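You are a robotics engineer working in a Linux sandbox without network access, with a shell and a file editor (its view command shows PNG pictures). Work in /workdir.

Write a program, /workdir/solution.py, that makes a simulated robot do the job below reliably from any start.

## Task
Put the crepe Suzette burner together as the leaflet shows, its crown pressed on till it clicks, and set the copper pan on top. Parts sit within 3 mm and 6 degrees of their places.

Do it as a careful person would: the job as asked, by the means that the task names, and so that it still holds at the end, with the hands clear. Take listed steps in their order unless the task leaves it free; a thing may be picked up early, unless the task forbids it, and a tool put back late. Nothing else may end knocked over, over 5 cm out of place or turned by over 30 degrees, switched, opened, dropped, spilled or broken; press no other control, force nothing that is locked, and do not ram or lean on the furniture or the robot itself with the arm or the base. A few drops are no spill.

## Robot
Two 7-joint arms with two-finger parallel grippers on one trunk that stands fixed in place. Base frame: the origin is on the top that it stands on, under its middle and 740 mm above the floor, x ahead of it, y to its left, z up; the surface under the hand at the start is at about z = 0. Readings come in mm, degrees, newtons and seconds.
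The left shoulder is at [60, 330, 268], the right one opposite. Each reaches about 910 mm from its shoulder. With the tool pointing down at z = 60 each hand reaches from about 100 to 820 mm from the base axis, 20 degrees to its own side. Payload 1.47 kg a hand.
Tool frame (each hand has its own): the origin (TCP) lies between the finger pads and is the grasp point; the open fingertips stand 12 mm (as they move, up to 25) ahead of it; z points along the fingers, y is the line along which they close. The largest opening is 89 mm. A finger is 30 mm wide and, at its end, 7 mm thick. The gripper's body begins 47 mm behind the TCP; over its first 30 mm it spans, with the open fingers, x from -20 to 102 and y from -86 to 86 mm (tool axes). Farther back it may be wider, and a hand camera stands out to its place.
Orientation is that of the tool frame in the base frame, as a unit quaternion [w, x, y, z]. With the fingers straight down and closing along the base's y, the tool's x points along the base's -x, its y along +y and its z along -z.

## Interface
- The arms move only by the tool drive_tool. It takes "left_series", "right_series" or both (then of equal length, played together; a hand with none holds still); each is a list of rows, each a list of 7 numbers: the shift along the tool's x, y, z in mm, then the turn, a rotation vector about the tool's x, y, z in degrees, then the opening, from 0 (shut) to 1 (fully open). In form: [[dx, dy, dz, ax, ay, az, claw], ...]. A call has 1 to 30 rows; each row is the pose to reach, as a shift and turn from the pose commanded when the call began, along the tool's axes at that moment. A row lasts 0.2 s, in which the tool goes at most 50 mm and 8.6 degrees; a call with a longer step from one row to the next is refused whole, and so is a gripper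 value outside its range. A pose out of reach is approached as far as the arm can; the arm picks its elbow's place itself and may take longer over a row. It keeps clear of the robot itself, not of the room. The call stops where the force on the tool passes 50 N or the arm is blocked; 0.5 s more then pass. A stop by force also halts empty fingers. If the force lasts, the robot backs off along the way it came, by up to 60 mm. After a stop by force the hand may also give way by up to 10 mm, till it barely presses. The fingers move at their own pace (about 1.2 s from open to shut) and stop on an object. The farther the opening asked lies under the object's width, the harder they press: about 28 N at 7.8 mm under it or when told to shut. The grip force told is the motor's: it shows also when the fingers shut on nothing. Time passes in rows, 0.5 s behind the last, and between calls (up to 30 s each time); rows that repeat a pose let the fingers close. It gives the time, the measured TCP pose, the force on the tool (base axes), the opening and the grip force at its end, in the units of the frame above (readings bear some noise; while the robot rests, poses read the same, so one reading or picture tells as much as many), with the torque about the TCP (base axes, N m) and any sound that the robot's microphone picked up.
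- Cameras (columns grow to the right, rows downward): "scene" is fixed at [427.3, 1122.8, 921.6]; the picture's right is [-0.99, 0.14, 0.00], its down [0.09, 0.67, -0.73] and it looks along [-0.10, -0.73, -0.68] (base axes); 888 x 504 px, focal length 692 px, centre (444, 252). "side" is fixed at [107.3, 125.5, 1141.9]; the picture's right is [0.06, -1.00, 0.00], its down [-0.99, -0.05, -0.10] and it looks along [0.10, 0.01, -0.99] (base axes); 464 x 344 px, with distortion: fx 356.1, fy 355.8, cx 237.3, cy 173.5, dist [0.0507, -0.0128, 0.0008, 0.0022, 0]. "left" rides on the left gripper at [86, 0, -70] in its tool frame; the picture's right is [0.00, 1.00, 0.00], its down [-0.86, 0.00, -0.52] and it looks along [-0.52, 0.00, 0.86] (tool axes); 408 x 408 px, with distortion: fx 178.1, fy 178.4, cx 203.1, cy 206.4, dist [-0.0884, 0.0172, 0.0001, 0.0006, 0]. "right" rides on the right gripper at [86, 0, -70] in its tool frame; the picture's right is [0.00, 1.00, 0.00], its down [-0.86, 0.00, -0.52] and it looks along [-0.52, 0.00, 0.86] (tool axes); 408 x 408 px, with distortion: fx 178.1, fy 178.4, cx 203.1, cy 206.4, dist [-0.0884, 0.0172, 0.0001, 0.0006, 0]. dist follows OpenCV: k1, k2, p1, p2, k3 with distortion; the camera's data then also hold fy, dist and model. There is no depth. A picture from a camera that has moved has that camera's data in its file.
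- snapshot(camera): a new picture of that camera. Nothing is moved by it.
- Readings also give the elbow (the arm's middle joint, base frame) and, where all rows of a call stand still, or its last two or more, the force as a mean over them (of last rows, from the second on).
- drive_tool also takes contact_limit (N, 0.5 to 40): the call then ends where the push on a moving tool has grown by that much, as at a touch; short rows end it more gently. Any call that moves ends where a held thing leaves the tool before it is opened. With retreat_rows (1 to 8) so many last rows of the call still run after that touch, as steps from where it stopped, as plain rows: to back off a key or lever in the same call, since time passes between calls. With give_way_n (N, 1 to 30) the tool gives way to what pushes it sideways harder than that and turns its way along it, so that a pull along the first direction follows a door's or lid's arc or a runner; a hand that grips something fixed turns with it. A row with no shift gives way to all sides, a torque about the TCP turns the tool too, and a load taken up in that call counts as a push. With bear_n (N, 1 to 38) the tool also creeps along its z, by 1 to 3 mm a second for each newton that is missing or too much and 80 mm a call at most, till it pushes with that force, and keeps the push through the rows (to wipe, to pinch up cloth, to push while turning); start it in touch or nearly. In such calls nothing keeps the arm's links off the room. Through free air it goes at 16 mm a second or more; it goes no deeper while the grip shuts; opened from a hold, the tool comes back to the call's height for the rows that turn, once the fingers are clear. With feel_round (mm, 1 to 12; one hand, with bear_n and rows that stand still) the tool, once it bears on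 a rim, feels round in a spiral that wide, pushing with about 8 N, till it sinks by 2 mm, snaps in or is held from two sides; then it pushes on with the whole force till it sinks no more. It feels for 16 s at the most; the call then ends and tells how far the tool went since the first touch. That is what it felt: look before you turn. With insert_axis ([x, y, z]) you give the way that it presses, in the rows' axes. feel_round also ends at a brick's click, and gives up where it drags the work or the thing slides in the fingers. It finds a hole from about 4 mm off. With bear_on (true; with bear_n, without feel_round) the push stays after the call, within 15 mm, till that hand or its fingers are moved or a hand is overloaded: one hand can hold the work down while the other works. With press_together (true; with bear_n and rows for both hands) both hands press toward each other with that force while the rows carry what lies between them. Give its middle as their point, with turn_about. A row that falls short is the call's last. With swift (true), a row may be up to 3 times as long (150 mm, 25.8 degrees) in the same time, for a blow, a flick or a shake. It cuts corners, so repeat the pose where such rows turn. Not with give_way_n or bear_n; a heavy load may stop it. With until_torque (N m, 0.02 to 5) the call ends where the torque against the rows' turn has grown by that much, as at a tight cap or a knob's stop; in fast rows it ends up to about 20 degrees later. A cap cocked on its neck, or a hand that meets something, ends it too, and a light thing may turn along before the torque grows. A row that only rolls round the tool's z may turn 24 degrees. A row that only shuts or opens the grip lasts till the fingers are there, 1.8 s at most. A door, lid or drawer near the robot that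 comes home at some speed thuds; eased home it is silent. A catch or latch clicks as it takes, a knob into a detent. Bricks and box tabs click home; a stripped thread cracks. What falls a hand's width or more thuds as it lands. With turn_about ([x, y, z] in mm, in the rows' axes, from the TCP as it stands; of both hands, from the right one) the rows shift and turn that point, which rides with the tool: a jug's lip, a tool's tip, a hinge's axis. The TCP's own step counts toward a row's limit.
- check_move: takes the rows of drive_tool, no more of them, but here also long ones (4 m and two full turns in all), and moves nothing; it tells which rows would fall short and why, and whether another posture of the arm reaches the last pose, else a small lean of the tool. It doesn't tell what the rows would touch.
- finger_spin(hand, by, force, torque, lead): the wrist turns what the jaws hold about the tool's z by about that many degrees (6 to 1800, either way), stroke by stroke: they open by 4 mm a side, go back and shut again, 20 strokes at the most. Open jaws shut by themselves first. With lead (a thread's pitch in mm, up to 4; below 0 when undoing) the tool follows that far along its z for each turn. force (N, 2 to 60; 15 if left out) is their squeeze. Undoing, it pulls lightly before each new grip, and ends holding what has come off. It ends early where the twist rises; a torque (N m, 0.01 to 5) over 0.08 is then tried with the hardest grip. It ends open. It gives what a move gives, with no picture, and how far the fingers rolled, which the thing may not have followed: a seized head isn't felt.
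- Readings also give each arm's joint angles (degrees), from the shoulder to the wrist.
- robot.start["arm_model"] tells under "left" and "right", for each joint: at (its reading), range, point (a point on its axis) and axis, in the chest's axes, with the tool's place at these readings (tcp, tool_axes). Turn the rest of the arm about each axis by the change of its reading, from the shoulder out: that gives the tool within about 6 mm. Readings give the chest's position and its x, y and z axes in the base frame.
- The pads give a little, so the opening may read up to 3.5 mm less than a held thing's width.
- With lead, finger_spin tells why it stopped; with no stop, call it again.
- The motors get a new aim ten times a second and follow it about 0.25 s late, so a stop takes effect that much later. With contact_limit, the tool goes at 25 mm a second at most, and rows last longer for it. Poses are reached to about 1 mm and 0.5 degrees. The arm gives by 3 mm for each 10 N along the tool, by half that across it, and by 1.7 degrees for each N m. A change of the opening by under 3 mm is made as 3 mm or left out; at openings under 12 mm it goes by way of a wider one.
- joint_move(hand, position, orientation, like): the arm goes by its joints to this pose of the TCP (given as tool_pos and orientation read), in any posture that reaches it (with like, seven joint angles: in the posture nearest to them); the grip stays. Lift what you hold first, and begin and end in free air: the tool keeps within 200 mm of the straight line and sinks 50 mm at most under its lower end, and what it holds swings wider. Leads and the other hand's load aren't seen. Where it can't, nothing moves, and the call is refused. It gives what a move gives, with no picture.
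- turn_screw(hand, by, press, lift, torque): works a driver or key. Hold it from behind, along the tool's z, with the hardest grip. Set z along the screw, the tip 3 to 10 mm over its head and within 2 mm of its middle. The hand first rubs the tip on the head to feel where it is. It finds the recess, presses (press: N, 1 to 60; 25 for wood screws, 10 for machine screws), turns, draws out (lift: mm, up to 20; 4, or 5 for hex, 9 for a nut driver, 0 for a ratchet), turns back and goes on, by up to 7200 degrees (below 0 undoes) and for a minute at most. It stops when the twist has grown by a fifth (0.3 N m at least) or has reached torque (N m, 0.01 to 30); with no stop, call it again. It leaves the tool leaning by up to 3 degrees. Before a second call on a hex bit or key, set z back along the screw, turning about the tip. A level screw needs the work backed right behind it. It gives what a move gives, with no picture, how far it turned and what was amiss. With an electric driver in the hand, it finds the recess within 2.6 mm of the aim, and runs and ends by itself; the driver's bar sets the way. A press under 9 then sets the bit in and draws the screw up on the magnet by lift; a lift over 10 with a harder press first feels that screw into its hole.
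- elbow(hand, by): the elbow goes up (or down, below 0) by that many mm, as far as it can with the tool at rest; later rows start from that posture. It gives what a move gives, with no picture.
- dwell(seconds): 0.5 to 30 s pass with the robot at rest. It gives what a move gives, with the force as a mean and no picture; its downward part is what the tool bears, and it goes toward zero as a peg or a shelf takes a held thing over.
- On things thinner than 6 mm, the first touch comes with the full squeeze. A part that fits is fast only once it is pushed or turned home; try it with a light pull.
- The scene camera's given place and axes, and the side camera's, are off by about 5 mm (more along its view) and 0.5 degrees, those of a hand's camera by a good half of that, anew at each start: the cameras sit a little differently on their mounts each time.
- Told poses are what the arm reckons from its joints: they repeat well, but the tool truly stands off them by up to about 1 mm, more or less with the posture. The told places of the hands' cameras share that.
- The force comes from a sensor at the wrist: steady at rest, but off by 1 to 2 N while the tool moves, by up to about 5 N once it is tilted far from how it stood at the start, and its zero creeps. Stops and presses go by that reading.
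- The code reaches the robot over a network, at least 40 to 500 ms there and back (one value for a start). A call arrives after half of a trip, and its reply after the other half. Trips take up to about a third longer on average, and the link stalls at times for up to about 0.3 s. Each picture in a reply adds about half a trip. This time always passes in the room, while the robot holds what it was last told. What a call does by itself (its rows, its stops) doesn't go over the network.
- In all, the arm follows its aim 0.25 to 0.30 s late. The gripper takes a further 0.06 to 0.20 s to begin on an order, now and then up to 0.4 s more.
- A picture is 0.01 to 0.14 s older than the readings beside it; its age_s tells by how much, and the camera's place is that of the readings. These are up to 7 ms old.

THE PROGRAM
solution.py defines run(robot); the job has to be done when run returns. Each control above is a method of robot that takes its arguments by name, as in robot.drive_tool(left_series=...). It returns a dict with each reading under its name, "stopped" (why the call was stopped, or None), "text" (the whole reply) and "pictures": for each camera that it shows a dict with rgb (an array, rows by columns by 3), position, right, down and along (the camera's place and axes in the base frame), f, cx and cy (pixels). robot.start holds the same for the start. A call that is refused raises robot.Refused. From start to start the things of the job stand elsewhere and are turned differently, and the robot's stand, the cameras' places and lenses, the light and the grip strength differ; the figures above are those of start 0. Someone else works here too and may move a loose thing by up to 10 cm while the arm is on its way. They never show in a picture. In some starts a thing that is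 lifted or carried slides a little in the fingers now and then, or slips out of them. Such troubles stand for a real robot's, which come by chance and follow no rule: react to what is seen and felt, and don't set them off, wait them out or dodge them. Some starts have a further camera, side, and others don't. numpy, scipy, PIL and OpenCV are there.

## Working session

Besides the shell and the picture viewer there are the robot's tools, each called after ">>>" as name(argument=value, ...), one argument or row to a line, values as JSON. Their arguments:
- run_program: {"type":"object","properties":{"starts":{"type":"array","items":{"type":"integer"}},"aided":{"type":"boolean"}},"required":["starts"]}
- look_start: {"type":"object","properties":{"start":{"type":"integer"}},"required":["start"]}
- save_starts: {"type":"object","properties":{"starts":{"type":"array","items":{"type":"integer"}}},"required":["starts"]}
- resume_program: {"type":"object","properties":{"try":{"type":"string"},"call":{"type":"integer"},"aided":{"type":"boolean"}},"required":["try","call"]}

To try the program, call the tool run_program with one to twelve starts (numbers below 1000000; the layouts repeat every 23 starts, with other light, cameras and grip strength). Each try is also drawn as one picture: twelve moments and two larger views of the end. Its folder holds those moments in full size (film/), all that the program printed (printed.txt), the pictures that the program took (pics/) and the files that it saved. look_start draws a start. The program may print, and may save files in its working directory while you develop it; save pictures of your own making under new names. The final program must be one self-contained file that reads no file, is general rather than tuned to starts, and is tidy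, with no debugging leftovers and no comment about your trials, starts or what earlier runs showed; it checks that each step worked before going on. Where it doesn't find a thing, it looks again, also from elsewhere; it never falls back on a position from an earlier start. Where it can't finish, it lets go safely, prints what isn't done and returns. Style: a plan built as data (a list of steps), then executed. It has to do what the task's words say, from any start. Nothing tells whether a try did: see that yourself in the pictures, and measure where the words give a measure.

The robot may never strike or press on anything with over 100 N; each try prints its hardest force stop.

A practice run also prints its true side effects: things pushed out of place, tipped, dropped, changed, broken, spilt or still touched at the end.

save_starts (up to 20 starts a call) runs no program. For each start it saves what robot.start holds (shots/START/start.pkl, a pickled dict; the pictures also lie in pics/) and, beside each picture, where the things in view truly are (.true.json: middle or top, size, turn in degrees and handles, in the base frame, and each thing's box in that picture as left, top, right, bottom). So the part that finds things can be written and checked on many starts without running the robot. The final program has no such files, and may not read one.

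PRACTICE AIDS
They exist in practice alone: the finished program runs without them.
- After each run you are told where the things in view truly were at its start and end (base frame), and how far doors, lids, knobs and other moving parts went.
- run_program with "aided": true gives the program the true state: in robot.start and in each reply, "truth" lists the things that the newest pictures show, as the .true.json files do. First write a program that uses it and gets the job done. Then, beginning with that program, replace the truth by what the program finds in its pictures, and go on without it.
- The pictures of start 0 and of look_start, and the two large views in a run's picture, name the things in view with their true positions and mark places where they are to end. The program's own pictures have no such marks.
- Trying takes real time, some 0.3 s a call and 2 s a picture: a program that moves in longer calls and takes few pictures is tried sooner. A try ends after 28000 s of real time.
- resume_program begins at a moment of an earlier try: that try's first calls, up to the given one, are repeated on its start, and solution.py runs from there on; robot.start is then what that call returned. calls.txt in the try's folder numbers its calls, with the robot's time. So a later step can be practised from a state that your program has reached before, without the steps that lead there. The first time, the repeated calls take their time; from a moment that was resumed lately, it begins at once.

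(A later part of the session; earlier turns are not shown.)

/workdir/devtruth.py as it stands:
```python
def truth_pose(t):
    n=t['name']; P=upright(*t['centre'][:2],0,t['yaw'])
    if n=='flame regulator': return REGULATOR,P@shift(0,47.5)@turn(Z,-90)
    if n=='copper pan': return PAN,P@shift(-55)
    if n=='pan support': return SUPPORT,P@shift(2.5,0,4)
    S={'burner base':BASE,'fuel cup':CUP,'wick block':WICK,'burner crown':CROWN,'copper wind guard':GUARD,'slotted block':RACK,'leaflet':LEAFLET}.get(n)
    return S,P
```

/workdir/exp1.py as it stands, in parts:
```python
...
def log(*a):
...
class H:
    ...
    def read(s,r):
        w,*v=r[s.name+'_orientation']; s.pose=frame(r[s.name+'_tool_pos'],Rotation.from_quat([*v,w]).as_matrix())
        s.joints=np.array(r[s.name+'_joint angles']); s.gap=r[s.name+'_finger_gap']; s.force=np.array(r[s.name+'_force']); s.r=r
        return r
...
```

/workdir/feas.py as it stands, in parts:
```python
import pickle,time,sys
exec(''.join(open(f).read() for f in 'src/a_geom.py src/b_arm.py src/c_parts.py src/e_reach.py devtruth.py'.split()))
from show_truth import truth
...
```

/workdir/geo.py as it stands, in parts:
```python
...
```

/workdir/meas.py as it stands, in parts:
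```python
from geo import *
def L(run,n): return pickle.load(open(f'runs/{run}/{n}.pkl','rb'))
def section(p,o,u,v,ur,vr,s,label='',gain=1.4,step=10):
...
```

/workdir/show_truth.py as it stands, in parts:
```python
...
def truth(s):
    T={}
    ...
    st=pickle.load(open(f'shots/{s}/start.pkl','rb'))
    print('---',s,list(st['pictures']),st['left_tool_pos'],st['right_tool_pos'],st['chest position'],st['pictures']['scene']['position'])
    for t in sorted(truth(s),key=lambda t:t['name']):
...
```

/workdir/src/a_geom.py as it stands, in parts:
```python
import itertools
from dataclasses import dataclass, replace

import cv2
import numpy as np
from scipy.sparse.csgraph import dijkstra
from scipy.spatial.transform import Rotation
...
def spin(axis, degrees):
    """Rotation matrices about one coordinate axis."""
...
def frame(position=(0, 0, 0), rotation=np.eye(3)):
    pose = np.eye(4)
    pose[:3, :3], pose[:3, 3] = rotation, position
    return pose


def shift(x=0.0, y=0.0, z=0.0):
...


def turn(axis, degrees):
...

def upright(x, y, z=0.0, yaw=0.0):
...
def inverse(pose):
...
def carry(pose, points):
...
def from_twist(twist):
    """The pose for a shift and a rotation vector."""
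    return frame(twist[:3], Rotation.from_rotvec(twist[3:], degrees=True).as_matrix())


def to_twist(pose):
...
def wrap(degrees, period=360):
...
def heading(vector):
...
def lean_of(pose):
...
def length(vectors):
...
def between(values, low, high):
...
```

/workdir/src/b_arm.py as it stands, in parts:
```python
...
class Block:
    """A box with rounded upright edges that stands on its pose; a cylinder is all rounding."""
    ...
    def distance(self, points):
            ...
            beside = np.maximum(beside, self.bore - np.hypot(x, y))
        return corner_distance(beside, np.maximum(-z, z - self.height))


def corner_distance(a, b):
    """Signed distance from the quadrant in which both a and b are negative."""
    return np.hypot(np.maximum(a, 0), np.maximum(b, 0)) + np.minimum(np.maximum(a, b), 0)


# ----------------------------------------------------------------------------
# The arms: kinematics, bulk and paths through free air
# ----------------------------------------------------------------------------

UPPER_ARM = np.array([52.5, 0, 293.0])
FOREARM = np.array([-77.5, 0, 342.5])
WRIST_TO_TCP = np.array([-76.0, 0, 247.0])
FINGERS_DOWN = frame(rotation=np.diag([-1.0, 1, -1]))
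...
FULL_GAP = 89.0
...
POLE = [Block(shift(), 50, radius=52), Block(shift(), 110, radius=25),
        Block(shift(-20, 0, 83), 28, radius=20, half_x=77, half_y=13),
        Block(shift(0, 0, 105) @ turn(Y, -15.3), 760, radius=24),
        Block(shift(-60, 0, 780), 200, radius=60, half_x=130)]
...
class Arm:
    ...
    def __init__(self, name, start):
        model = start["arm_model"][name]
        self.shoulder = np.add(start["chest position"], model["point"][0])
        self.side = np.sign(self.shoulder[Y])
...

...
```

View /workdir/v/a.png

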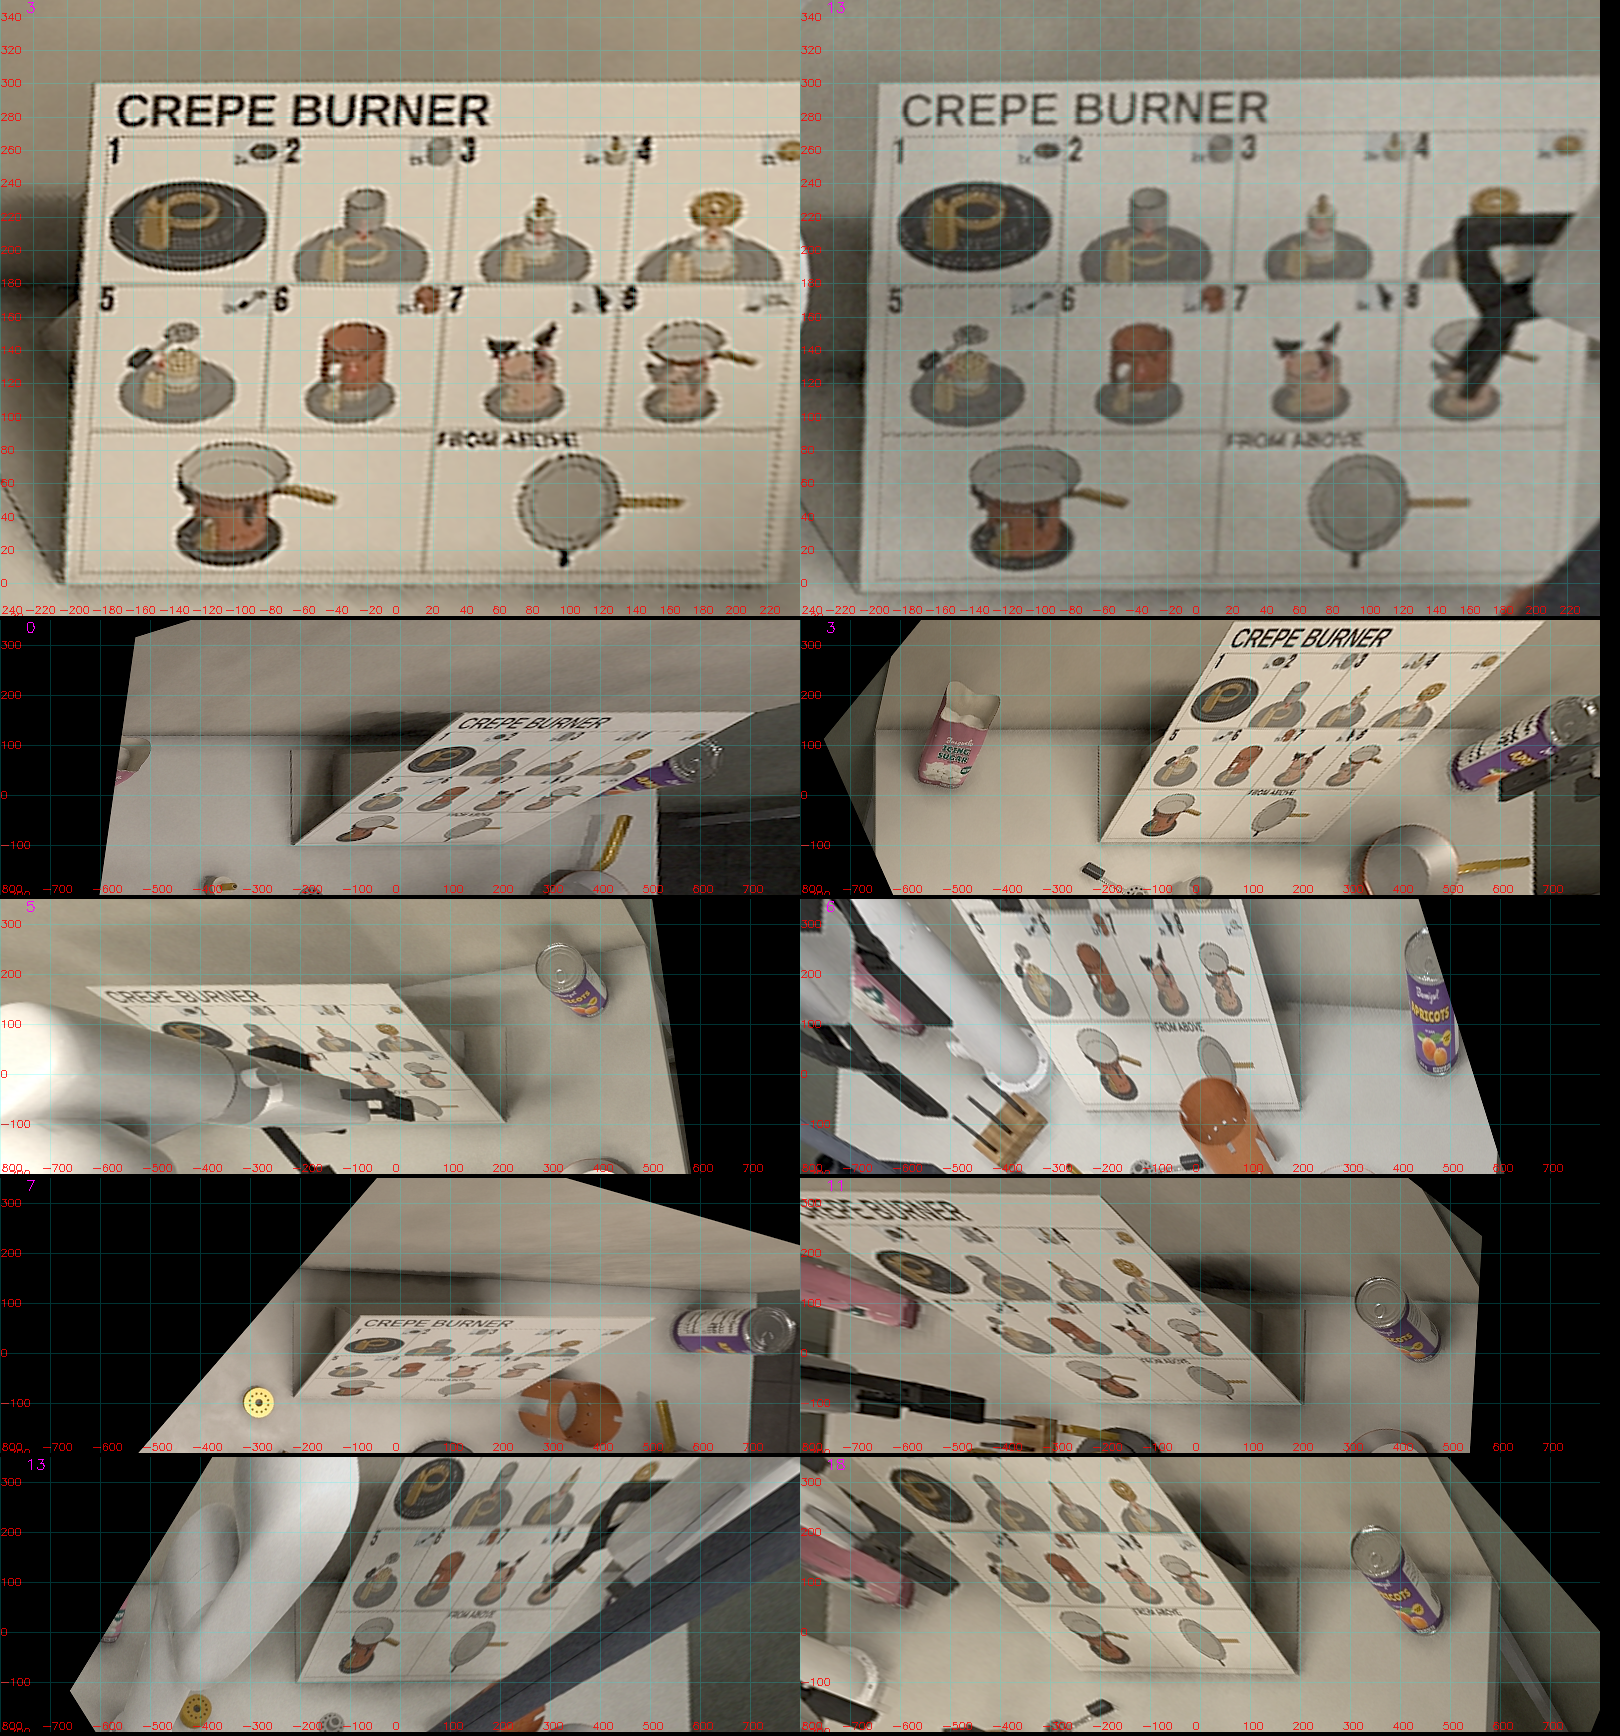

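```bash
cd /workdir && cat > src/c_parts.py <<'E'


# ----------------------------------------------------------------------------
# The things on the table. Each has its own frame, with z = 0 under its foot.
# ----------------------------------------------------------------------------

EDGE_STEP = 2.0
EDGE, DARK, WARM = "edge", "dark", "warm"


def circle(radius, z, x=0.0, y=0.0, arc=(0, 360)):
    """Edge samples: rows of a point and the edge's direction there."""
    count = round(np.radians(arc[1] - arc[0]) * radius / EDGE_STEP)
    angle = np.radians(arc[0] + (np.arange(count) + 0.5) / count * (arc[1] - arc[0]))
    cos, sin = np.cos(angle), np.sin(angle)
    return np.c_[x + radius * cos, y + radius * sin, z + 0 * angle, -sin, cos, 0 * angle]


def line(start, end, step=EDGE_STEP):
    span = np.subtract(end, start, dtype=float)
    count = max(2, round(length(span) / step))
    share = np.arange(1, count + 1)[:, None] / (count + 1)
    return np.c_[start + share * span, np.tile(span / length(span), (count, 1))]


def rings(radii, z, x=0.0, y=0.0):
    return np.vstack([circle(radius, z, x, y) for radius in radii])


def stripes(x0, x1, ys, z):
    return np.vstack([line((x0, y, z), (x1, y, z)) for y in ys])


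def plate(outline, half):
    """The edges of a plate with this outline in x and z."""
    sides = [line((a[0], y, a[1]), (b[0], y, b[1])) for a, b in zip(outline, outline[1:]) for y in (-half, half)]
    corners = [line((x, -half, z), (x, half, z), 1.0) for x, z in dict.fromkeys(outline)]
    return np.vstack(sides + corners)


def box(x0, x1, half, z0, z1):
    return plate([(x0, z0), (x0, z1), (x1, z1), (x1, z0), (x0, z0)], half)


def moved(pose, edges):
    return np.c_[carry(pose, edges[:, :3]), edges[:, 3:] @ pose[:3, :3].T]


@dataclass
class Grasp:
    tool: np.ndarray    # the tool's pose in the part's frame
    width: float
    opening: float
    cost: float
    inset: float = 0.0  # so much of the way in and out goes along the fingers


def pinches(place, width, opening, tilts=(0, 15, -15, 30, -30), cost=0.0):
    """Grasps whose fingertips reach down to `place` and close along its y, upright or leaning."""
    grasps = []
    for tilt in tilts:
        lean = np.sin(np.radians(tilt))
        tool = place @ shift(z=(15 - 20 * abs(lean)) * abs(lean)) @ turn(Y, tilt) @ turn(Z, 180) @ FINGERS_DOWN
        tool = tool @ shift(-20 * lean, 0, -finger_reach(width))
        grasps.append(Grasp(tool, width, opening, cost + abs(tilt) / 12 + (tilt < 0)))
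    return grasps


@dataclass(eq=False)
class Shape:
    name: str
    edges: np.ndarray
    solid: Callable      # solid(x, y, z) is true inside the thing
    bulk: list           # blocks that enclose it
    marks: list = ()     # (kind, level samples, weight): what it is known by from afar
    drums: list = ()     # upright cylinders (radius, bottom, top), whose outline depends on the view
    period: float = 360  # it is the same after a turn by so much; 0 if it is round
    grasps: list = ()

    def outline(self, eye):
        """Its edges for an eye at this place in its frame."""
        edges = [self.edges]
        for radius, bottom, top in self.drums:
            if length(eye[:2]) > radius:
                aside = np.degrees(np.arccos(radius / length(eye[:2])))
                upright_edge = line((radius + 0.01, 0, bottom), (radius + 0.01, 0, top))
                edges += [moved(turn(Z, heading(eye) + way * aside), upright_edge) for way in (-1, 1)]
        return np.vstack(edges)


def base_shape():
    """The post with its notch stands towards -y."""
    post = [plate([(x * 14.5, 16), (x * 9.6, 71.8)], 7.35) for x in (-1, 1)]
    post.append(plate([(-4.55, 64.8), (4.55, 64.8)], 7.35))
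    steps = [circle(*step) for step in ((84.8, 1.8), (84.8, 12), (80.9, 16), (56.1, 16), (53.4, 24),
                                        (31.1, 24), (31.1, 32.2), (27.3, 32.2))]

    def solid(x, y, z):
        r = np.hypot(x, y)
        body = z < np.interp(r, [53.4, 56, 56.05, 80.9, 84.7, 84.75], [24, 22, 16, 16, 12, -99])
        top = np.interp(abs(x), [4.55, 7.6, 9.6, 14.5, 14.6], [64.8, 71.8, 71.8, 16, -99])
        return (z > 1.8) & (body | between(r, 27.3, 31.1) & (z < 32.2) | between(y, -69.8, -55.1) & (z < top))

    return Shape(
        "burner base", np.vstack(steps + [moved(shift(0, -62.45), np.vstack(post))]), solid,
        bulk=[Block(shift(), 16, 85), Block(shift(), 24, 56), Block(shift(), 32, 31, bore=26),
              Block(shift(0, -62.5), 72, half_x=12, half_y=7.5)],
        marks=[(EDGE, circle(84.8, 10), 0.3), (DARK, rings((45, 75), 16), 0.3), (WARM, circle(29, 32), 0.2),
               (WARM, rings((3, 6), 62, 0, -62), 0.1), (WARM, rings((3, 6), 32, 0, -62), 0.1)])


def cup_shape():
    def solid(x, y, z):
        r = np.hypot(x, y)
        return (r < 25) & between(z, 0, np.where(r > 21.85, 36, 4))

    return Shape(
        "fuel cup", np.vstack([rings((25, 21.85), 36), circle(25, 0), circle(21.85, 4)]), solid,
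        bulk=[Block(shift(), 36, 25)],
        marks=[(EDGE, circle(25, 36), 0.4), (EDGE, circle(21.85, 36), 0.6), (EDGE, circle(23, 3), 0.3),
               (WARM, rings((5, 12, 19), 36), -1.0)],
        drums=[(25, 2, 35)], period=0, grasps=pinches(shift(z=12), 50, 70))


def wick_shape():
    def solid(x, y, z):
        return between(z, 0, np.interp(np.hypot(x, y), [5.2, 6.95, 7, 20.9, 21], [54, 51, 26, 26, -99]))

    return Shape(
        "wick block", np.vstack([rings((21, 7), 26), circle(21, 1.5), circle(5.2, 54)]), solid,
        bulk=[Block(shift(), 26, 21), Block(shift(), 54, 7)],
        marks=[(EDGE, circle(21, 26), 0.5), (EDGE, circle(21, 3), 0.3), (WARM, rings((2, 4), 36), 0.25),
               (WARM, rings((2, 4), 46), 0.25), (WARM, rings((17, 26), 26), -0.5)],
        drums=[(21, 3, 25), (7, 27, 51)], period=0, grasps=pinches(shift(z=35), 14, 34))


def crown_shape():
    def solid(x, y, z):
        return between(np.hypot(x, y), 7.8, 29) & between(z, 0, 14)

    return Shape(
        "burner crown", np.vstack([rings((29, 7.8), 14), circle(29, 0)]), solid,
        bulk=[Block(shift(), 14, 29)],
        marks=[(EDGE, circle(29, 14), 0.5), (EDGE, circle(7.8, 14), 0.15), (WARM, rings((13, 19, 25), 14), 0.45),
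               (WARM, rings((39, 45), 14), -0.6)],
        drums=[(29, 1, 13)], period=0, grasps=pinches(shift(z=2.5), 58, 78))


def regulator_shape():
    """The disc lies at the origin and the arm runs along x."""
    edges = [circle(25, z, arc=(10, 350)) for z in (0, 3.1)] + [stripes(26, 83, (-3.7, 3.7), z) for z in (0, 3.1)]
    edges += [circle(2.54, 3.1, *(spin(Z, angle) @ (18.57, 0, 0))[:2]) for angle in range(0, 360, 30)]
    edges += [rings((11.57, 7.64), 11), circle(11.57, 3.1), box(84.1, 119.7, 7.7, 0, 14)]

    def solid(x, y, z):
        r = np.hypot(x, y)
        return ((between(r, 7.64, 25) | between(x, 20, 90) & (abs(y) < 3.7)) & between(z, 0, 3.1)
                | between(r, 7.64, 11.57) & between(z, 0, 11)
                | between(x, 84.1, 119.7) & (abs(y) < 7.7) & between(z, 0, 14))

    grasps = pinches(upright(100, 0, 3, 180), 16, 36) + pinches(upright(100, 0, 3, 0), 16, 36, cost=4)
    for yaw in (0, 45, 135, 180, 225, 315):
        grasps += pinches(upright(0, 0, 4.8, yaw), 23.1, 40, cost=4)
    return Shape(
        "flame regulator", np.vstack(edges), solid,
        bulk=[Block(shift(), 3, 25), Block(shift(), 11, 11.6), Block(shift(55), 3, half_x=35, half_y=4),
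              Block(shift(102), 14, half_x=18, half_y=7.7)],
        marks=[(EDGE, circle(25, 3), 0.35), (EDGE, stripes(28, 82, (-3.7, 3.7), 3), 0.3),
               (EDGE, stripes(86, 118, (-8.5, 8.5), 10), 0.2), (DARK, stripes(88, 116, (-4, 0, 4), 10), 0.4),
               (DARK, stripes(70, 135, (-24, 24), 10), -0.4), (WARM, rings((12, 20), 3), -0.4)],
        grasps=grasps)


NOTCHES = (90, -30, 210)


def guard_shape():
    """The window faces -y, as the base's post does."""
    edges = []
    for radius in (57, 60):
        front = -np.sqrt(radius**2 - 15**2)
        edges += [circle(radius, 0, arc=(-73, 253)), circle(radius, 62, arc=(-103, -77))]
        edges += [line((x, front, 0), (x, front, 62)) for x in (-15, 15)]
        edges += [circle(radius, 84, arc=(angle + 5, angle + 115)) for angle in NOTCHES]
    notch = moved(shift(0, -58.33), plate([(-4.5, 84), (-4.5, 70), (4.5, 70), (4.5, 84)], 1.5))
    edges += [moved(turn(Z, angle + 90), notch) for angle in NOTCHES]

    def solid(x, y, z):
        in_notch = (abs(wrap(np.degrees(np.arctan2(y, x)) - 90, 120)) < 4.55) & (z > 70)
        in_window = (abs(x) < 15) & (y < 0) & (z < 62)
        return between(np.hypot(x, y), 57, 60) & between(z, 0, 84) & ~in_notch & ~in_window

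    grasps = [grasp for angle in NOTCHES for offset in (30, 60, 90) for way in (90, -90)
              for grasp in pinches(turn(Z, angle + offset) @ upright(57.7, 0, 60, way), 5, 26, (0, 15, -15))]
    return Shape(
        "wind guard", np.vstack(edges), solid,
        bulk=[Block(shift(), 84, 60, bore=57)],
        marks=[(EDGE, rings((56.5, 60.5), 84), 0.5), (WARM, circle(58.5, 76), 0.35), (WARM, circle(58.5, 32), 0.35)],
        drums=[(60, 2, 83)], grasps=grasps)


def support_shape():
    """The slot that straddles the guard's wall lies at the origin, the tall tip towards x."""
    outline = [(-14.6, 0), (-14.6, 16), (-34.6, 30.3), (-34.6, 42.2), (17.5, 42.2), (22.5, 49),
               (29, 49), (29, 32.3), (14.6, 16), (14.6, 0)]

    def solid(x, y, z):
        top = np.interp(x, [17.5, 22.5], [42.2, 49])
        bottom = np.interp(x, [-34.6, -14.6, -14.5, 14.5, 14.6, 29], [30.3, 16, 0, 0, 16, 32.3])
        return (abs(y) < 3.95) & between(x, -34.6, 29) & between(z, bottom, top)

    grasps = pinches(upright(21, 0, 24, 180), 8, 22) + pinches(upright(-22, 0, 25, 0), 8, 22, cost=0.5)
    grasps += [grasp for yaw in (0, 180) for grasp in pinches(upright(0, 0, 33, yaw), 8, 22, cost=4)]
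    return Shape(
        "pan support", plate(outline, 4), solid,
        bulk=[Block(shift(-3, 0, 16), 30, half_x=32, half_y=4), Block(shift(), 16, half_x=15, half_y=4)],
        grasps=grasps)


SLOTS = [shift(0, y, 4) for y in (-45, 0, 45)]


def rack_shape():
    def solid(x, y, z):
        return (abs(x) < 30) & (abs(y) < 65) & between(z, 0, 16)

    edges = box(-30, 30, 65, 0, 16)
    return Shape(
        "slotted block", edges, solid,
        bulk=[Block(shift(), 16, half_x=30, half_y=65)],
        marks=[(EDGE, edges[edges[:, Z] == 16], 0.6), (WARM, stripes(-26, 26, (-59, -22, 22, 59), 16), 0.5),
               (WARM, stripes(-26, 26, (-80, 80), 16), -0.3)],
        period=180)


def pan_shape():
    """The bowl lies at the origin and the handle runs along x."""
    handle = [(91, 23), (112, 35), (200, 43), (200, 34.6), (112, 26.6), (95, 17)]

    def solid(x, y, z):
        r = np.hypot(x, y)
        return ((r < 89.8) & between(z - np.interp(r, [69, 89.8], [2, 27]), -3, -0.2)
                | (abs(y) < 7.4) & between(x, 89, 200)
                & between(z - np.interp(x, [91, 112, 200], [23, 35, 43]), -8.4, 0))

    on_wall = shift(78.6, 0, 12.9) @ turn(Y, 39.8)
    grasps = [replace(grasp, inset=32) for angle in range(30, 331, 15) for way in (90, -90) for grasp in
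              pinches(turn(Z, angle) @ on_wall @ turn(Z, way), 3, 16, [0], abs(np.sin(np.radians(angle))))]
    return Shape(
        "copper pan", np.vstack([circle(89.8, 27), circle(69, 2), plate(handle, 7.4)]), solid,
        bulk=[Block(shift(), 28, 90), Block(shift(145, 0, 20), 24, half_x=55, half_y=7.4)],
        marks=[(EDGE, circle(89.8, 26), 0.45), (EDGE, circle(69, 3), 0.3),
               (WARM, stripes(105, 195, (-3, 3), 36), 0.35)],
        grasps=grasps)


def leaflet_shape():
    """A printed board that leans back towards y."""
    sheet = shift(0, -94) @ turn(X, 62.5)

    def printed(x0, x1, up):
        return moved(sheet, line((x0, up, 0), (x1, up, 0), 4))

    def solid(x, y, z):
        return (abs(x) < 210) & (y < 45) & between(z, 0, (y + 93) * 1.9)

    rules = [printed(-205, 205, up) for up in (0, 92, 179, 268, 297)]
    columns = [moved(sheet, line((x, 92, 0), (x, 268, 0), 4)) for x in (-210, -102, 0, 102, 210)]
    return Shape(
        "leaflet", np.vstack(rules + columns), solid,
        bulk=[Block(sheet @ shift(0, 150, -100), 102, half_x=212, half_y=152)],
        marks=[(EDGE, rule, 0.25) for rule in rules] + [(DARK, printed(-190, -110, 210), 0.15),
                                                        (WARM, printed(-130, -90, 35), 0.05)])


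def wall_shape():
    """A wall whose foot runs along x. Odds and ends may stand before it."""
    return Shape(
        "wall", line((-700, 0, 0), (700, 0, 0), 5), lambda x, y, z: y > 1,
        bulk=[Block(shift(0, 495), 2000, half_x=3000, half_y=500),
              Block(shift(0, -70), 140, half_x=3000, half_y=70, least=8)])


BASE, CUP, WICK, CROWN, REGULATOR = base_shape(), cup_shape(), wick_shape(), crown_shape(), regulator_shape()
GUARD, SUPPORT, RACK, PAN = guard_shape(), support_shape(), rack_shape(), pan_shape()
LEAFLET, WALL = leaflet_shape(), wall_shape()
E
cat > src/d_vision.py <<'E'


# ----------------------------------------------------------------------------
# Seeing: things are picked out on charts of the table, then fitted by their edges
# ----------------------------------------------------------------------------

def edge_tensor(image, blur):
    """The products of the colour gradients, as three channels."""
    smooth = cv2.GaussianBlur(image, (0, 0), blur)
    dx, dy = (cv2.Sobel(smooth, -1, *order, scale=0.125) for order in ((1, 0), (0, 1)))
    return np.dstack([(dx * dx).mean(2), (dx * dy).mean(2), (dy * dy).mean(2)])


def sample(image, places, how=cv2.INTER_LINEAR):
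    return cv2.remap(image, places.astype(np.float32), None, how)


def edge_field(tensor, faint, spread):
    """Thinned edges as two channels, the cosine and sine of twice their direction."""
    doubled = tensor[..., 2] - tensor[..., 0] - 2j * tensor[..., 1]
    strength = np.sqrt(abs(doubled))
    across = np.exp(0.5j * np.angle(-doubled))
    places, step = np.dstack(np.indices(strength.shape)[::-1]), np.dstack([across.real, across.imag])
    crest = (strength >= sample(strength, places + step)) & (strength > sample(strength, places - step))
    field = crest * doubled / (abs(doubled) + faint**2)
    field = cv2.GaussianBlur(np.dstack([field.real, field.imag]).astype(np.float32), (0, 0), spread)
    return field * (2.3 * spread)


def doubled_direction(directions):
    x, y = np.moveaxis(directions, -1, 0)[:2]
    return np.stack([x * x - y * y, 2 * x * y], -1) / (x * x + y * y + 1e-12)[..., None]


def gripper_solid(gap):
    def solid(x, y, z):
        back, aside = finger_reach(gap) + 2 - z, abs(y) - gap / 2
        finger = (abs(x) < 17) & between(back, 0, 90) & between(aside, -1, np.interp(back, [25, 60], [11, 44]))
        links = (abs(x) < 17) & (back > 48) & between(aside, -14, 0)
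        return finger | links | (abs(x) < 30) & (abs(y) < 62) & between(z, -140, -38)
    return solid


class View:
    """One picture, with its camera and with the parts of the robot that are in its way."""

    def __init__(self, picture, mount, robot_balls, tool=None, gap=FULL_GAP):
        self.rgb = picture["rgb"].astype(np.float32)
        axes = Rotation.from_matrix(np.c_[picture["right"], picture["down"], picture["along"]])
        self.told = frame(picture["position"], axes.as_matrix())
        self.pose = self.told @ mount
        self.focal = np.array([picture["f"], picture.get("fy", picture["f"])])
        self.centre = np.array([picture["cx"], picture["cy"]])
        self.distortion = picture.get("dist", np.zeros(5))
        self.tool = tool
        self.screens = [] if tool is None else [(tool, gripper_solid(gap))]
        self.clear = np.pad(np.ones(np.subtract(self.rgb.shape[:2], 6), np.float32), 3)
        self.blot(self.clear, robot_balls)
        self.open = self.clear.copy()
        if tool is not None:
            self.blot(self.open, placed_balls(tool, gripper_balls(gap)[:-3]))
        doubled = cv2.resize(self.rgb, None, fx=2, fy=2, interpolation=cv2.INTER_CUBIC)
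        self.tensor = edge_tensor(doubled, 1.0) * 4

    @cached_property
    def fields(self):
        """Edges blurred widely and narrowly, at twice the picture's size."""
        return [edge_field(self.tensor, 3.0, spread) for spread in (5.0, 2.0)]

    @cached_property
    def tints(self):
        """How dark and how warm in colour each pixel is beside the table."""
        pixels = self.rgb[self.open > 0]
        low, high = np.percentile(pixels.sum(1), (55, 92))
        table = np.median(pixels[between(pixels.sum(1), low - 1, high + 1)], 0)
        relative = (cv2.GaussianBlur(self.rgb, (0, 0), 0.6) + 6) / (table + 6)
        warm = np.clip((np.log(relative[..., 0] / relative[..., 2]) - 0.25) / 0.3, 0, 1)
        return {DARK: np.clip((0.62 - relative.mean(2)) / 0.2, 0, 1) * (1 - warm), WARM: warm}

    def pixels(self, points):
        """Where points, given in the camera's frame, lie in the picture."""
        flat = np.clip(points[..., :2] / np.maximum(points[..., 2:], 1), -2.5, 2.5)
        k1, k2, p1, p2, k3 = self.distortion
        r2 = (flat**2).sum(-1, keepdims=True)
        bent = flat * (1 + r2 * (k1 + r2 * (k2 + r2 * k3)) + 2 * (flat @ (p2, p1))[..., None]) + r2 * (p2, p1)
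        return bent * self.focal + self.centre

    def project(self, poses, edges):
        """The pixels of edge samples, and the step in pixels from one sample to the next."""
        axes = np.swapaxes(poses[..., :3, :3], -1, -2)
        points = edges[:, :3] @ axes + poses[..., None, :3, 3]
        pixels = self.pixels(points)
        return pixels, (self.pixels(points + 0.1 * EDGE_STEP * edges[:, 3:] @ axes) - pixels) * 10

    def blot(self, mask, balls):
        centres = carry(inverse(self.pose), balls[:, :3])
        around = circle(6, 0)[:, :3] / 6
        for centre, radius in zip(centres, balls[:, 3]):
            if centre[Z] > 0.7 * radius:
                rim = around @ np.linalg.svd(centre[None])[2][::-1] * radius + centre
                cv2.fillConvexPoly(mask, cv2.convexHull(self.pixels(rim).round().astype(np.int32)), 0)

    def visible(self, shape, pose, screens):
        """The edges of a shape at this pose that neither it nor anything else hides."""
        eye = self.pose[:3, 3]
        edges = shape.outline(carry(inverse(pose), eye))
        pixels, steps = self.project(inverse(self.pose) @ pose, edges)
        edges = edges[(sample(self.clear, pixels[None])[0] > 0.9) & (length(steps) > 0.15)]
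        for place, solid in [(pose, shape.solid), *self.screens, *screens]:
            points = carry(inverse(place) @ pose, edges[:, :3])
            rays = carry(inverse(place), eye) - points
            reach = length(rays)[:, None]
            share = np.minimum(np.linspace(1.5, min(reach.max(initial=2), 330), 170) / reach, 1)
            inside = solid(*(points.T[..., None] + rays.T[..., None] * share).astype(np.float32))
            edges = edges[~inside.any(1)]
        return edges

    def seek(self, pixels, normals, reach):
        """How far along each normal the picture has an edge, and how distinct it is."""
        offsets = np.arange(-reach, reach + 0.01, 0.25)
        places = (pixels[:, None] + offsets[:, None] * normals[:, None]) * 2 + 0.5
        xx, xy, yy = np.moveaxis(sample(self.tensor, places, cv2.INTER_CUBIC), -1, 0)
        a, b = normals[:, :1], normals[:, 1:]
        across = np.sqrt(np.maximum(xx * a * a + 2 * xy * a * b + yy * b * b, 0))
        along = np.sqrt(np.maximum(xx + yy - across**2, 0))[:, 1:-1]
        before, here, after = across[:, :-2], across[:, 1:-1], across[:, 2:]
        crest = (here > before) & (here >= after) & (here > 2.5) & (here > 2 * along)
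        merit = crest * np.sqrt(here) * np.exp(-2 * (offsets[1:-1] / reach) ** 2)
        best = np.arange(len(pixels)), merit.argmax(1)
        bend = np.minimum(before[best] - 2 * here[best] + after[best], -1e-6)
        between_samples = np.clip(0.125 * (before[best] - after[best]) / bend, -0.25, 0.25)
        return offsets[1:-1][best[1]] + between_samples, crest[best] * np.minimum(here[best] / 10, 1)


def adjust(sights, seen_from, spread, reaches=(3, 2, 1.5, 1.25)):
    """Fit some numbers so that edges meet the pictures; also tell how much of each sight then does.

    A sight is a view with the edges that show in it. seen_from(view, numbers) gives their pose
    in that camera, and spread how far from zero the numbers may be expected.
    """
    numbers, nudges = np.zeros(len(spread)), np.eye(len(spread)) * 0.01
    for reach in reaches:
        rows = []
        for view, edges in sights:
            poses = np.array([seen_from(view, numbers + nudge) for nudge in [0, *nudges]])
            pixels, steps = view.project(poses, edges)
            normals = steps[0, :, ::-1] * (1, -1) / length(steps[0])[:, None]
            offsets, distinct = view.seek(pixels[0], normals, reach)
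            slopes = ((pixels[1:] - pixels[0]) * normals).sum(-1).T / 0.01
            rows.append((slopes, offsets, distinct, np.minimum(length(steps[0]) / 2, 1)))
        slopes, offsets, distinct, extent = map(np.concatenate, zip(*rows))
        change, prior = np.zeros(len(spread)), np.diag(1 / np.square(spread))
        for _ in range(5):
            weights = extent * distinct / (0.2 + (offsets - slopes @ change) ** 2 * (1.6 / reach) ** 2)
            weighted = slopes.T * weights
            change = np.linalg.solve(weighted @ slopes + prior, weighted @ offsets - prior @ numbers)
        numbers = numbers + change
    tallies = [(extent @ ((distinct > 0) & (abs(offsets - slopes @ change) < 0.6)), extent.sum())
               for slopes, offsets, distinct, extent in rows]
    return numbers, np.array(tallies)


def agreement(sights, poses, sharp):
    """How well the edges of the sights lie on edges in the pictures, for each of many poses."""
    total, extent = np.zeros(len(poses)), 10.0
    for view, edges in sights:
        pixels, steps = view.project(inverse(view.pose) @ poses, edges[::1 + len(edges) // 300])
        field = sample(view.fields[sharp], pixels * 2 + 0.5)
        weights = np.minimum(length(steps[0]) / 2, 1)
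        total += np.minimum((field * doubled_direction(steps)).sum(-1), 1) @ weights
        extent += weights.sum()
    return total / extent


@dataclass
class Fit:
    pose: np.ndarray
    score: float   # the share of its visible edges that the pictures bear out
    extent: float  # how much of its edges is visible, in pairs of pixels


def sights_of(shape, pose, views, screens):
    sights = [(view, view.visible(shape, pose, screens)) for view in views]
    return [sight for sight in sights if len(sight[1]) > 3]


def fit(shape, pose, views, spread, screens=(), pivot=None, hunt=True):
    """Fit a shape's pose. It may be off by about `spread`, a twist about the pivot frame."""
    pivot = pose if pivot is None else pivot
    spread = np.maximum(spread, 0.01)
    local = inverse(pivot) @ pose
    sights = sights_of(shape, pose, views, screens)
    if sights and hunt:
        best, chance = np.zeros(6), np.random.default_rng(0)
        for scale, sharp in ((1, 0), (0.5, 0), (0.3, 1), (0.12, 1)):
            twists = best + np.vstack([np.zeros(6), chance.normal(0, scale * spread, (300, 6))])
            merit = agreement(sights, pivot @ from_twist(twists) @ local, sharp)
            best = twists[(merit - 0.004 * length(twists / spread) ** 2).argmax()]
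        local = from_twist(best) @ local
        sights = sights_of(shape, pivot @ local, views, screens)
    if not sights:
        return Fit(pose, 0.0, 0.0)
    twist, tallies = adjust(sights, lambda view, twist: inverse(view.pose) @ pivot @ from_twist(twist) @ local,
                            spread, (2, 1.5, 1.25, 1.25))
    matched, extent = tallies.sum(0)
    return Fit(pivot @ from_twist(twist) @ local, matched / (extent + 3), extent)


class Chart:
    """What some views show of a stretch of the table, mapped from above at any height."""

    def __init__(self, views, low, high, cell=2.0):
        self.views, self.cell, self.spectra = views, cell, {}
        counts = [next_fast_len(int(span / cell)) for span in np.subtract(high, low)]
        self.places = np.dstack(np.indices(counts[::-1])[::-1]) * cell + low

    def spectrum(self, kind, z):
        """The evidence for edges or for a tint at this height, ready for correlating."""
        if (kind, z) not in self.spectra:
            total, weights = 0, 0.01
            for view in self.views:
                points = carry(inverse(view.pose), np.dstack([self.places, np.full(self.places.shape[:2], z)]))
                pixels = view.pixels(points)
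                footprint = (length(points) / view.focal[0]) ** 2 * length(points) / abs(view.pose[Z, 3] - z)
                weight = sample(view.open, pixels) / footprint
                if kind == EDGE:
                    tensor = edge_tensor(sample(view.rgb, pixels, cv2.INTER_CUBIC), 0.7)
                    evidence = edge_field(tensor, self.cell * 0.8, 1.0) @ np.complex64([1, 1j])
                else:
                    evidence = sample(view.tints[kind], pixels)
                total, weights = total + weight * evidence, weights + weight
            self.spectra[kind, z] = fft2((total / weights).astype(np.complex64))
        return self.spectra[kind, z]

    def likeness(self, shape, yaw):
        """How much each place looks like the shape's marks, turned by yaw."""
        total = 0
        for kind, samples, weight in shape.marks:
            samples = moved(turn(Z, yaw), samples)
            stencil = np.zeros(self.places.shape[:2], np.complex64)
            columns, rows = np.round(samples[:, :2] / self.cell).astype(int).T
            values = doubled_direction(samples[:, 3:]) @ (1, 1j) if kind == EDGE else 1
            np.add.at(stencil, (rows, columns), values * weight / len(samples))
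            total = total + self.spectrum(kind, round(samples[0, Z])) * fft2(stencil).conj()
        return ifft2(total).real

    def candidates(self, shape, allowed, count):
        """The likeliest poses of a shape among the allowed places, with their likeness."""
        best, best_yaw = np.full(allowed.shape, -1.0), np.zeros(allowed.shape)
        for yaw in np.arange(0, shape.period, 4.5) if shape.period and shape is not GUARD else [0]:
            likeness = self.likeness(shape, yaw)
            best_yaw[likeness > best] = yaw
            best = np.maximum(best, likeness)
        best, found = np.where(allowed, best, -1), []
        for _ in range(count):
            peak = np.unravel_index(best.argmax(), best.shape)
            found.append((upright(*self.places[peak], 0, best_yaw[peak]), best[peak]))
            best[length(self.places - self.places[peak]) < 20] = -1
        return found
E
python - <<'E'
s=open('src/a_geom.py').read()
s=s.replace('''import itertools
from dataclasses import dataclass, replace
''','''from dataclasses import dataclass, replace
from functools import cached_property
from typing import Callable
''').replace("from scipy.sparse","from scipy.fft import fft2, ifft2, next_fast_len\nfrom scipy.sparse")
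s=s.replace('''    pose = np.eye(4)
    pose[:3, :3], pose[:3, 3] = rotation, position
    return pose''','''    pose = np.zeros(np.shape(position)[:-1] + (4, 4))
    pose[..., :3, :3], pose[..., :3, 3], pose[..., 3, 3] = rotation, position, 1
    return pose''')
s=s.replace("frame(twist[:3], Rotation.from_rotvec(twist[3:], degrees=True).as_matrix())","frame(twist[..., :3], Rotation.from_rotvec(twist[..., 3:], degrees=True).as_matrix())")
open('src/a_geom.py','w').write(s)
s=open('src/b_arm.py').read()
s=s.replace('''        return corner_distance(beside, np.maximum(-z, z - self.height))
''','''        return corner_distance(beside, np.maximum(-z, z - self.height))

    def balls(self):
        """Balls (x, y, z, radius) that roughly fill a block that is no wider than long."""
        radius = self.radius + self.half_y
        inset = min(radius / 2, self.height / 2)
        return placed_balls(self.pose, np.array([
            (x, 0, z, radius) for x in np.arange(-self.half_x, self.half_x + 1, 22.0)
            for z in np.arange(inset, self.height - inset + 1, 20.0)]))


def placed_balls(pose, balls):
    return np.c_[carry(pose, balls[:, :3]), balls[:, 3]]
''')
open('src/b_arm.py','w').write(s)
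E
cat > dev.py <<'E'
import pickle,time,sys,glob,os
exec(''.join(open(f).read() for f in sorted(glob.glob('src/[a-e]_*.py'))+['devtruth.py']))
from show_truth import truth
from geo import save,grid
from meas import pack
np.set_printoptions(suppress=True,linewidth=200,precision=2)
ST0=pickle.load(open('shots/0/start.pkl','rb')); ARMS={h:Arm(h,ST0) for h in('left','right')}
FIXED=np.vstack([b.balls() for b in POLE+ARMS['left'].column+ARMS['right'].column])
def start_view(st,cam):
    B=[FIXED]
    for h,a in ARMS.items():
        c,r=a.balls(st[h+'_joint angles'],gripper_balls(89)); b=np.c_[c,r]; B.append(b[:10] if h==cam else b)
    return View(st['pictures'][cam],np.eye(4),np.vstack(B),ARMS[cam].tool(st[cam+'_joint angles']) if cam in ARMS else None)
def load(run,n,mount=np.eye(4)):
    p=pickle.load(open(f'runs/{run}/{n}.pkl','rb')); v=View(p,mount,FIXED,p['tool'],p['gap']); v.p=p
    v.hand=min(ARMS,key=lambda h:length(ARMS[h].tool(p['joints'])[:3,3]-p['tool'][:3,3])); return v
def draw(v,items,zoom=2,crop=True,label=''):
    im=cv2.resize((255*np.clip(v.rgb/215.,0,1)**.75).astype(np.uint8),None,fx=zoom,fy=zoom,interpolation=cv2.INTER_CUBIC); U=[]
    for shape,pose,screens in items:
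        E=v.visible(shape,pose,screens)
        if len(E)<2: continue
        uv,st=v.project(inverse(v.pose)@pose,E); n=st[:,::-1]*(1,-1)/length(st)[:,None]; o,d=v.seek(uv,n,1.25); U.append(uv)
        for q,ok in zip(uv,(d>0)&(abs(o)<.6)): cv2.circle(im,np.int32(((q+.5)*zoom-.5)*16),9,(0,255,0) if ok else (255,0,0),-1,cv2.LINE_AA,4)
    if crop and U:
        U=np.vstack(U); lo=np.maximum((U.min(0)-12)*zoom,0).astype(int); hi=((U.max(0)+12)*zoom).astype(int); im=np.ascontiguousarray(im[lo[1]:hi[1],lo[0]:hi[0]])
    cv2.putText(im,label,(2,12),0,.45,(255,0,255),1); return im
def err(shape,P,T):
    d=to_twist(inverse(T)@P)
    if shape.period==0: d=np.r_[P[:3,3]-T[:3,3],lean_of(P),0,0]
    else: d[5]=wrap(d[5],shape.period)
    return d.round(1)
E
cat > t2.py <<'E'
from dev import *
for s in range(int(sys.argv[1]),40,2):
    st=pickle.load(open(f'shots/{s}/start.pkl','rb')); T=[P for S,P in map(truth_pose,truth(s)) if S is LEAFLET][0]; o=[]; t0=time.time()
    for cam in('scene','side'):
        v=start_view(st,cam); ch=Chart([v],(-200,-900),(1100,900),4.0)
        ok=between(length(ch.places),300,900)
        c=[(fit(LEAFLET,P,[v],[8,6,6,1,.3,2]),l) for P,l in ch.candidates(LEAFLET,ok,2)]
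        o+=[f"{cam[:2]} l{l:.2f} s{f.score:.2f} e{f.extent:.0f} {err(LEAFLET,f.pose,T)[[0,1,5]].round().astype(int).tolist()}" for f,l in c]
    print(s,' | '.join(o),f'{time.time()-t0:.0f}s',flush=True)
E
export OMP_NUM_THREADS=1; (python t2.py 0 > /tmp/a & python t2.py 1 > /tmp/b; wait; cat /tmp/a /tmp/b | sort -n | sed 's/, /,/g')
```

```text
0 sc l0.72 s0.75 e249 [137,-26,28] | sc l0.72 s0.77 e239 [200,3,28] | si l0.60 s0.96 e81 [-653,-496,-90] | si l0.60 s0.96 e78 [-653,-472,-90] 3s
1 sc l0.61 s0.80 e401 [9,10,1] | sc l0.59 s0.77 e405 [4,11,1] | si l0.37 s0.66 e127 [15,12,0] | si l0.32 s0.66 e127 [16,13,0] 3s
2 sc l0.45 s0.59 e203 [12,28,0] | sc l0.44 s0.62 e205 [14,31,0] | si l0.68 s0.59 e214 [0,3,0] | si l0.65 s0.79 e179 [200,0,24] 3s
3 sc l0.73 s0.65 e312 [18,7,0] | sc l0.69 s0.40 e289 [-50,-186,-176] | si l0.60 s0.60 e221 [20,-3,0] | si l0.56 s0.56 e227 [2,-2,0] 3s
4 sc l0.58 s0.31 e366 [-111,83,-180] | sc l0.58 s0.32 e368 [-126,85,-180] | si l0.42 s0.74 e151 [3,11,0] | si l0.41 s0.63 e174 [116,15,0] 3s
5 sc l0.78 s0.79 e268 [-7,90,-179] | sc l0.77 s0.81 e263 [-32,90,-179] | si l0.53 s0.62 e175 [-5,-3,0] | si l0.51 s0.65 e175 [-4,-4,0] 3s
6 sc l0.52 s0.20 e455 [-18,-838,175] | sc l0.52 s0.20 e451 [-26,-836,175] | si l0.46 s0.21 e146 [-30,-823,-4] | si l0.46 s0.23 e143 [-56,-821,-4] 3s
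7 sc l0.65 s0.30 e367 [69,79,-1] | sc l0.65 s0.30 e368 [55,79,0] | si l0.59 s0.63 e229 [-4,13,0] | si l0.56 s0.64 e229 [-2,14,0] 3s
8 sc l0.66 s0.26 e342 [-100,70,-178] | sc l0.66 s0.33 e352 [-69,73,180] | si l0.47 s0.68 e191 [-2,5,0] | si l0.47 s0.47 e194 [3,-180,180] 3s
9 sc l0.70 s0.72 e415 [6,13,0] | sc l0.66 s0.62 e411 [9,15,1] | si l0.43 s0.98 e137 [752,-505,-89] | si l0.42 s0.98 e134 [750,-445,-89] 3s
10 sc l0.65 s0.70 e297 [19,12,0] | sc l0.61 s0.71 e301 [-9,2,1] | si l0.64 s0.99 e201 [-736,-493,89] | si l0.62 s0.98 e196 [-736,-510,89] 3s
11 sc l0.65 s0.77 e267 [-4,-5,0] | sc l0.64 s0.78 e267 [-5,-5,0] | si l0.70 s0.97 e87 [-852,-336,87] | si l0.70 s0.97 e86 [-851,-319,87] 3s
12 sc l0.67 s0.67 e340 [19,6,-1] | sc l0.64 s0.66 e340 [21,6,-1] | si l0.56 s0.67 e155 [2,5,-1] | si l0.53 s0.64 e154 [9,8,-1] 3s
13 sc l0.76 s0.69 e333 [2,1,2] | sc l0.69 s0.63 e333 [3,3,2] | si l0.59 s0.91 e173 [-814,-184,91] | si l0.59 s0.91 e159 [-817,-152,91] 3s
14 sc l0.44 s0.21 e271 [-701,-264,88] | sc l0.44 s0.21 e273 [-706,-285,88] | si l1.00 s0.99 e205 [-735,-412,88] | si l1.00 s0.99 e206 [-735,-430,88] 3s
15 sc l0.60 s0.68 e251 [17,29,0] | sc l0.57 s0.68 e250 [18,31,0] | si l0.52 s0.31 e149 [13,93,-177] | si l0.51 s0.35 e147 [-6,81,-180] 3s
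16 sc l0.47 s0.70 e180 [25,11,2] | sc l0.42 s0.69 e179 [27,13,2] | si l0.43 s0.72 e170 [-96,-190,180] | si l0.42 s0.76 e167 [-49,-189,180] 3s
17 sc l0.42 s0.57 e166 [528,-346,-180] | sc l0.41 s0.54 e174 [510,-344,-180] | si l0.58 s0.62 e214 [0,4,0] | si l0.55 s0.62 e216 [1,4,0] 3s
18 sc l0.71 s0.61 e268 [-29,23,-1] | sc l0.68 s0.67 e269 [-24,21,-1] | si l0.73 s0.85 e64 [89,-853,178] | si l0.73 s0.81 e63 [66,-853,178] 3s
19 sc l0.84 s0.57 e184 [683,-256,-88] | sc l0.84 s0.97 e94 [687,-279,-88] | si l0.40 s0.61 e182 [3,-167,180] | si l0.39 s0.48 e187 [-11,-168,180] 3s
20 sc l0.68 s0.63 e327 [-12,0,-1] | sc l0.65 s0.70 e326 [-16,0,-1] | si l0.56 s0.64 e186 [-2,10,-1] | si l0.52 s0.63 e186 [-2,10,-1] 3s
21 sc l0.65 s0.66 e279 [-6,-17,0] | sc l0.61 s0.58 e274 [10,-15,0] | si l0.45 s0.63 e161 [-1,-4,-1] | si l0.40 s0.19 e205 [-152,-709,-175] 3s
22 sc l0.95 s0.98 e137 [-702,-347,90] | sc l0.94 s0.98 e137 [-703,-332,90] | si l0.70 s0.96 e175 [4,-182,180] | si l0.70 s0.93 e179 [-15,-182,180] 3s
23 sc l0.88 s0.83 e500 [626,-160,-90] | sc l0.88 s0.87 e465 [626,-188,-90] | si l0.42 s0.29 e186 [-426,-812,180] | si l0.41 s0.29 e188 [-436,-813,180] 3s
24 sc l0.64 s0.99 e280 [562,-532,90] | sc l0.64 s0.99 e278 [564,-509,90] | si l0.35 s0.55 e182 [739,-527,-90] | si l0.34 s0.55 e183 [738,-544,-90] 3s
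25 sc l0.72 s0.77 e317 [-6,-1,0] | sc l0.70 s0.68 e307 [17,5,0] | si l0.79 s0.99 e201 [-430,-823,-179] | si l0.79 s0.99 e199 [-406,-823,-179] 3s
26 sc l0.65 s0.63 e311 [0,-8,0] | sc l0.62 s0.65 e311 [-1,-10,-1] | si l0.51 s0.61 e179 [3,9,0] | si l0.47 s0.58 e181 [-4,4,0] 3s
27 sc l0.86 s0.64 e266 [197,8,-32] | sc l0.83 s0.65 e263 [175,21,-32] | si l0.58 s0.79 e203 [16,12,0] | si l0.54 s0.78 e203 [18,12,0] 3s
28 sc l0.69 s0.64 e248 [-8,-6,0] | sc l0.66 s0.67 e244 [20,-1,0] | si l0.40 s0.15 e107 [470,-324,138] | si l0.40 s0.14 e111 [486,-339,139] 3s
29 sc l0.65 s0.77 e217 [-17,14,0] | sc l0.60 s0.72 e217 [-28,26,0] | si l0.30 s0.29 e84 [293,-744,6] | si l0.29 s0.28 e85 [321,-741,6] 3s
30 sc l0.67 s0.66 e345 [26,8,0] | sc l0.63 s0.63 e344 [30,11,0] | si l0.57 s0.79 e56 [59,115,180] | si l0.57 s0.82 e55 [6,112,180] 3s
31 sc l0.70 s0.61 e351 [225,17,-34] | sc l0.69 s0.60 e353 [237,10,-34] | si l0.36 s0.25 e215 [52,-772,-179] | si l0.34 s0.30 e138 [-681,-292,91] 3s
32 sc l0.79 s0.48 e307 [232,-19,-33] | sc l0.77 s0.49 e313 [257,-34,-34] | si l0.80 s0.98 e158 [563,-551,91] | si l0.80 s0.95 e132 [562,-564,91] 3s
33 sc l0.75 s0.76 e246 [-7,-16,0] | sc l0.70 s0.75 e247 [-6,-16,0] | si l0.50 s0.98 e132 [-728,-513,89] | si l0.49 s0.98 e131 [-728,-493,89] 3s
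34 sc l0.52 s0.45 e254 [-336,74,177] | sc l0.52 s0.44 e256 [-349,74,177] | si l0.44 s0.33 e235 [-392,-737,-3] | si l0.44 s0.35 e231 [-370,-738,-3] 3s
35 sc l0.76 s0.99 e384 [-380,-672,3] | sc l0.76 s0.99 e373 [-360,-671,3] | si l0.51 s0.65 e147 [-7,-4,0] | si l0.48 s0.61 e147 [3,3,0] 3s
36 sc l0.48 s0.29 e335 [49,-824,1] | sc l0.48 s0.29 e332 [24,-825,1] | si l0.79 s0.98 e121 [366,-664,1] | si l0.78 s0.97 e132 [393,-663,1] 3s
37 sc l0.72 s0.72 e307 [-163,27,33] | sc l0.72 s0.74 e313 [-186,10,33] | si l0.49 s0.74 e162 [30,-98,178] | si l0.48 s0.71 e188 [-9,8,-1] 3s
38 sc l0.60 s0.79 e240 [-32,-184,180] | sc l0.60 s0.80 e244 [-68,-184,180] | si l0.58 s0.35 e202 [4,79,-179] | si l0.58 s0.34 e199 [-18,78,-180] 3s
39 sc l0.54 s0.74 e185 [-1,18,-1] | sc l0.49 s0.81 e177 [7,20,0] | si l0.58 s0.73 e172 [3,6,-1] | si l0.54 s0.67 e174 [2,3,0] 3s
```

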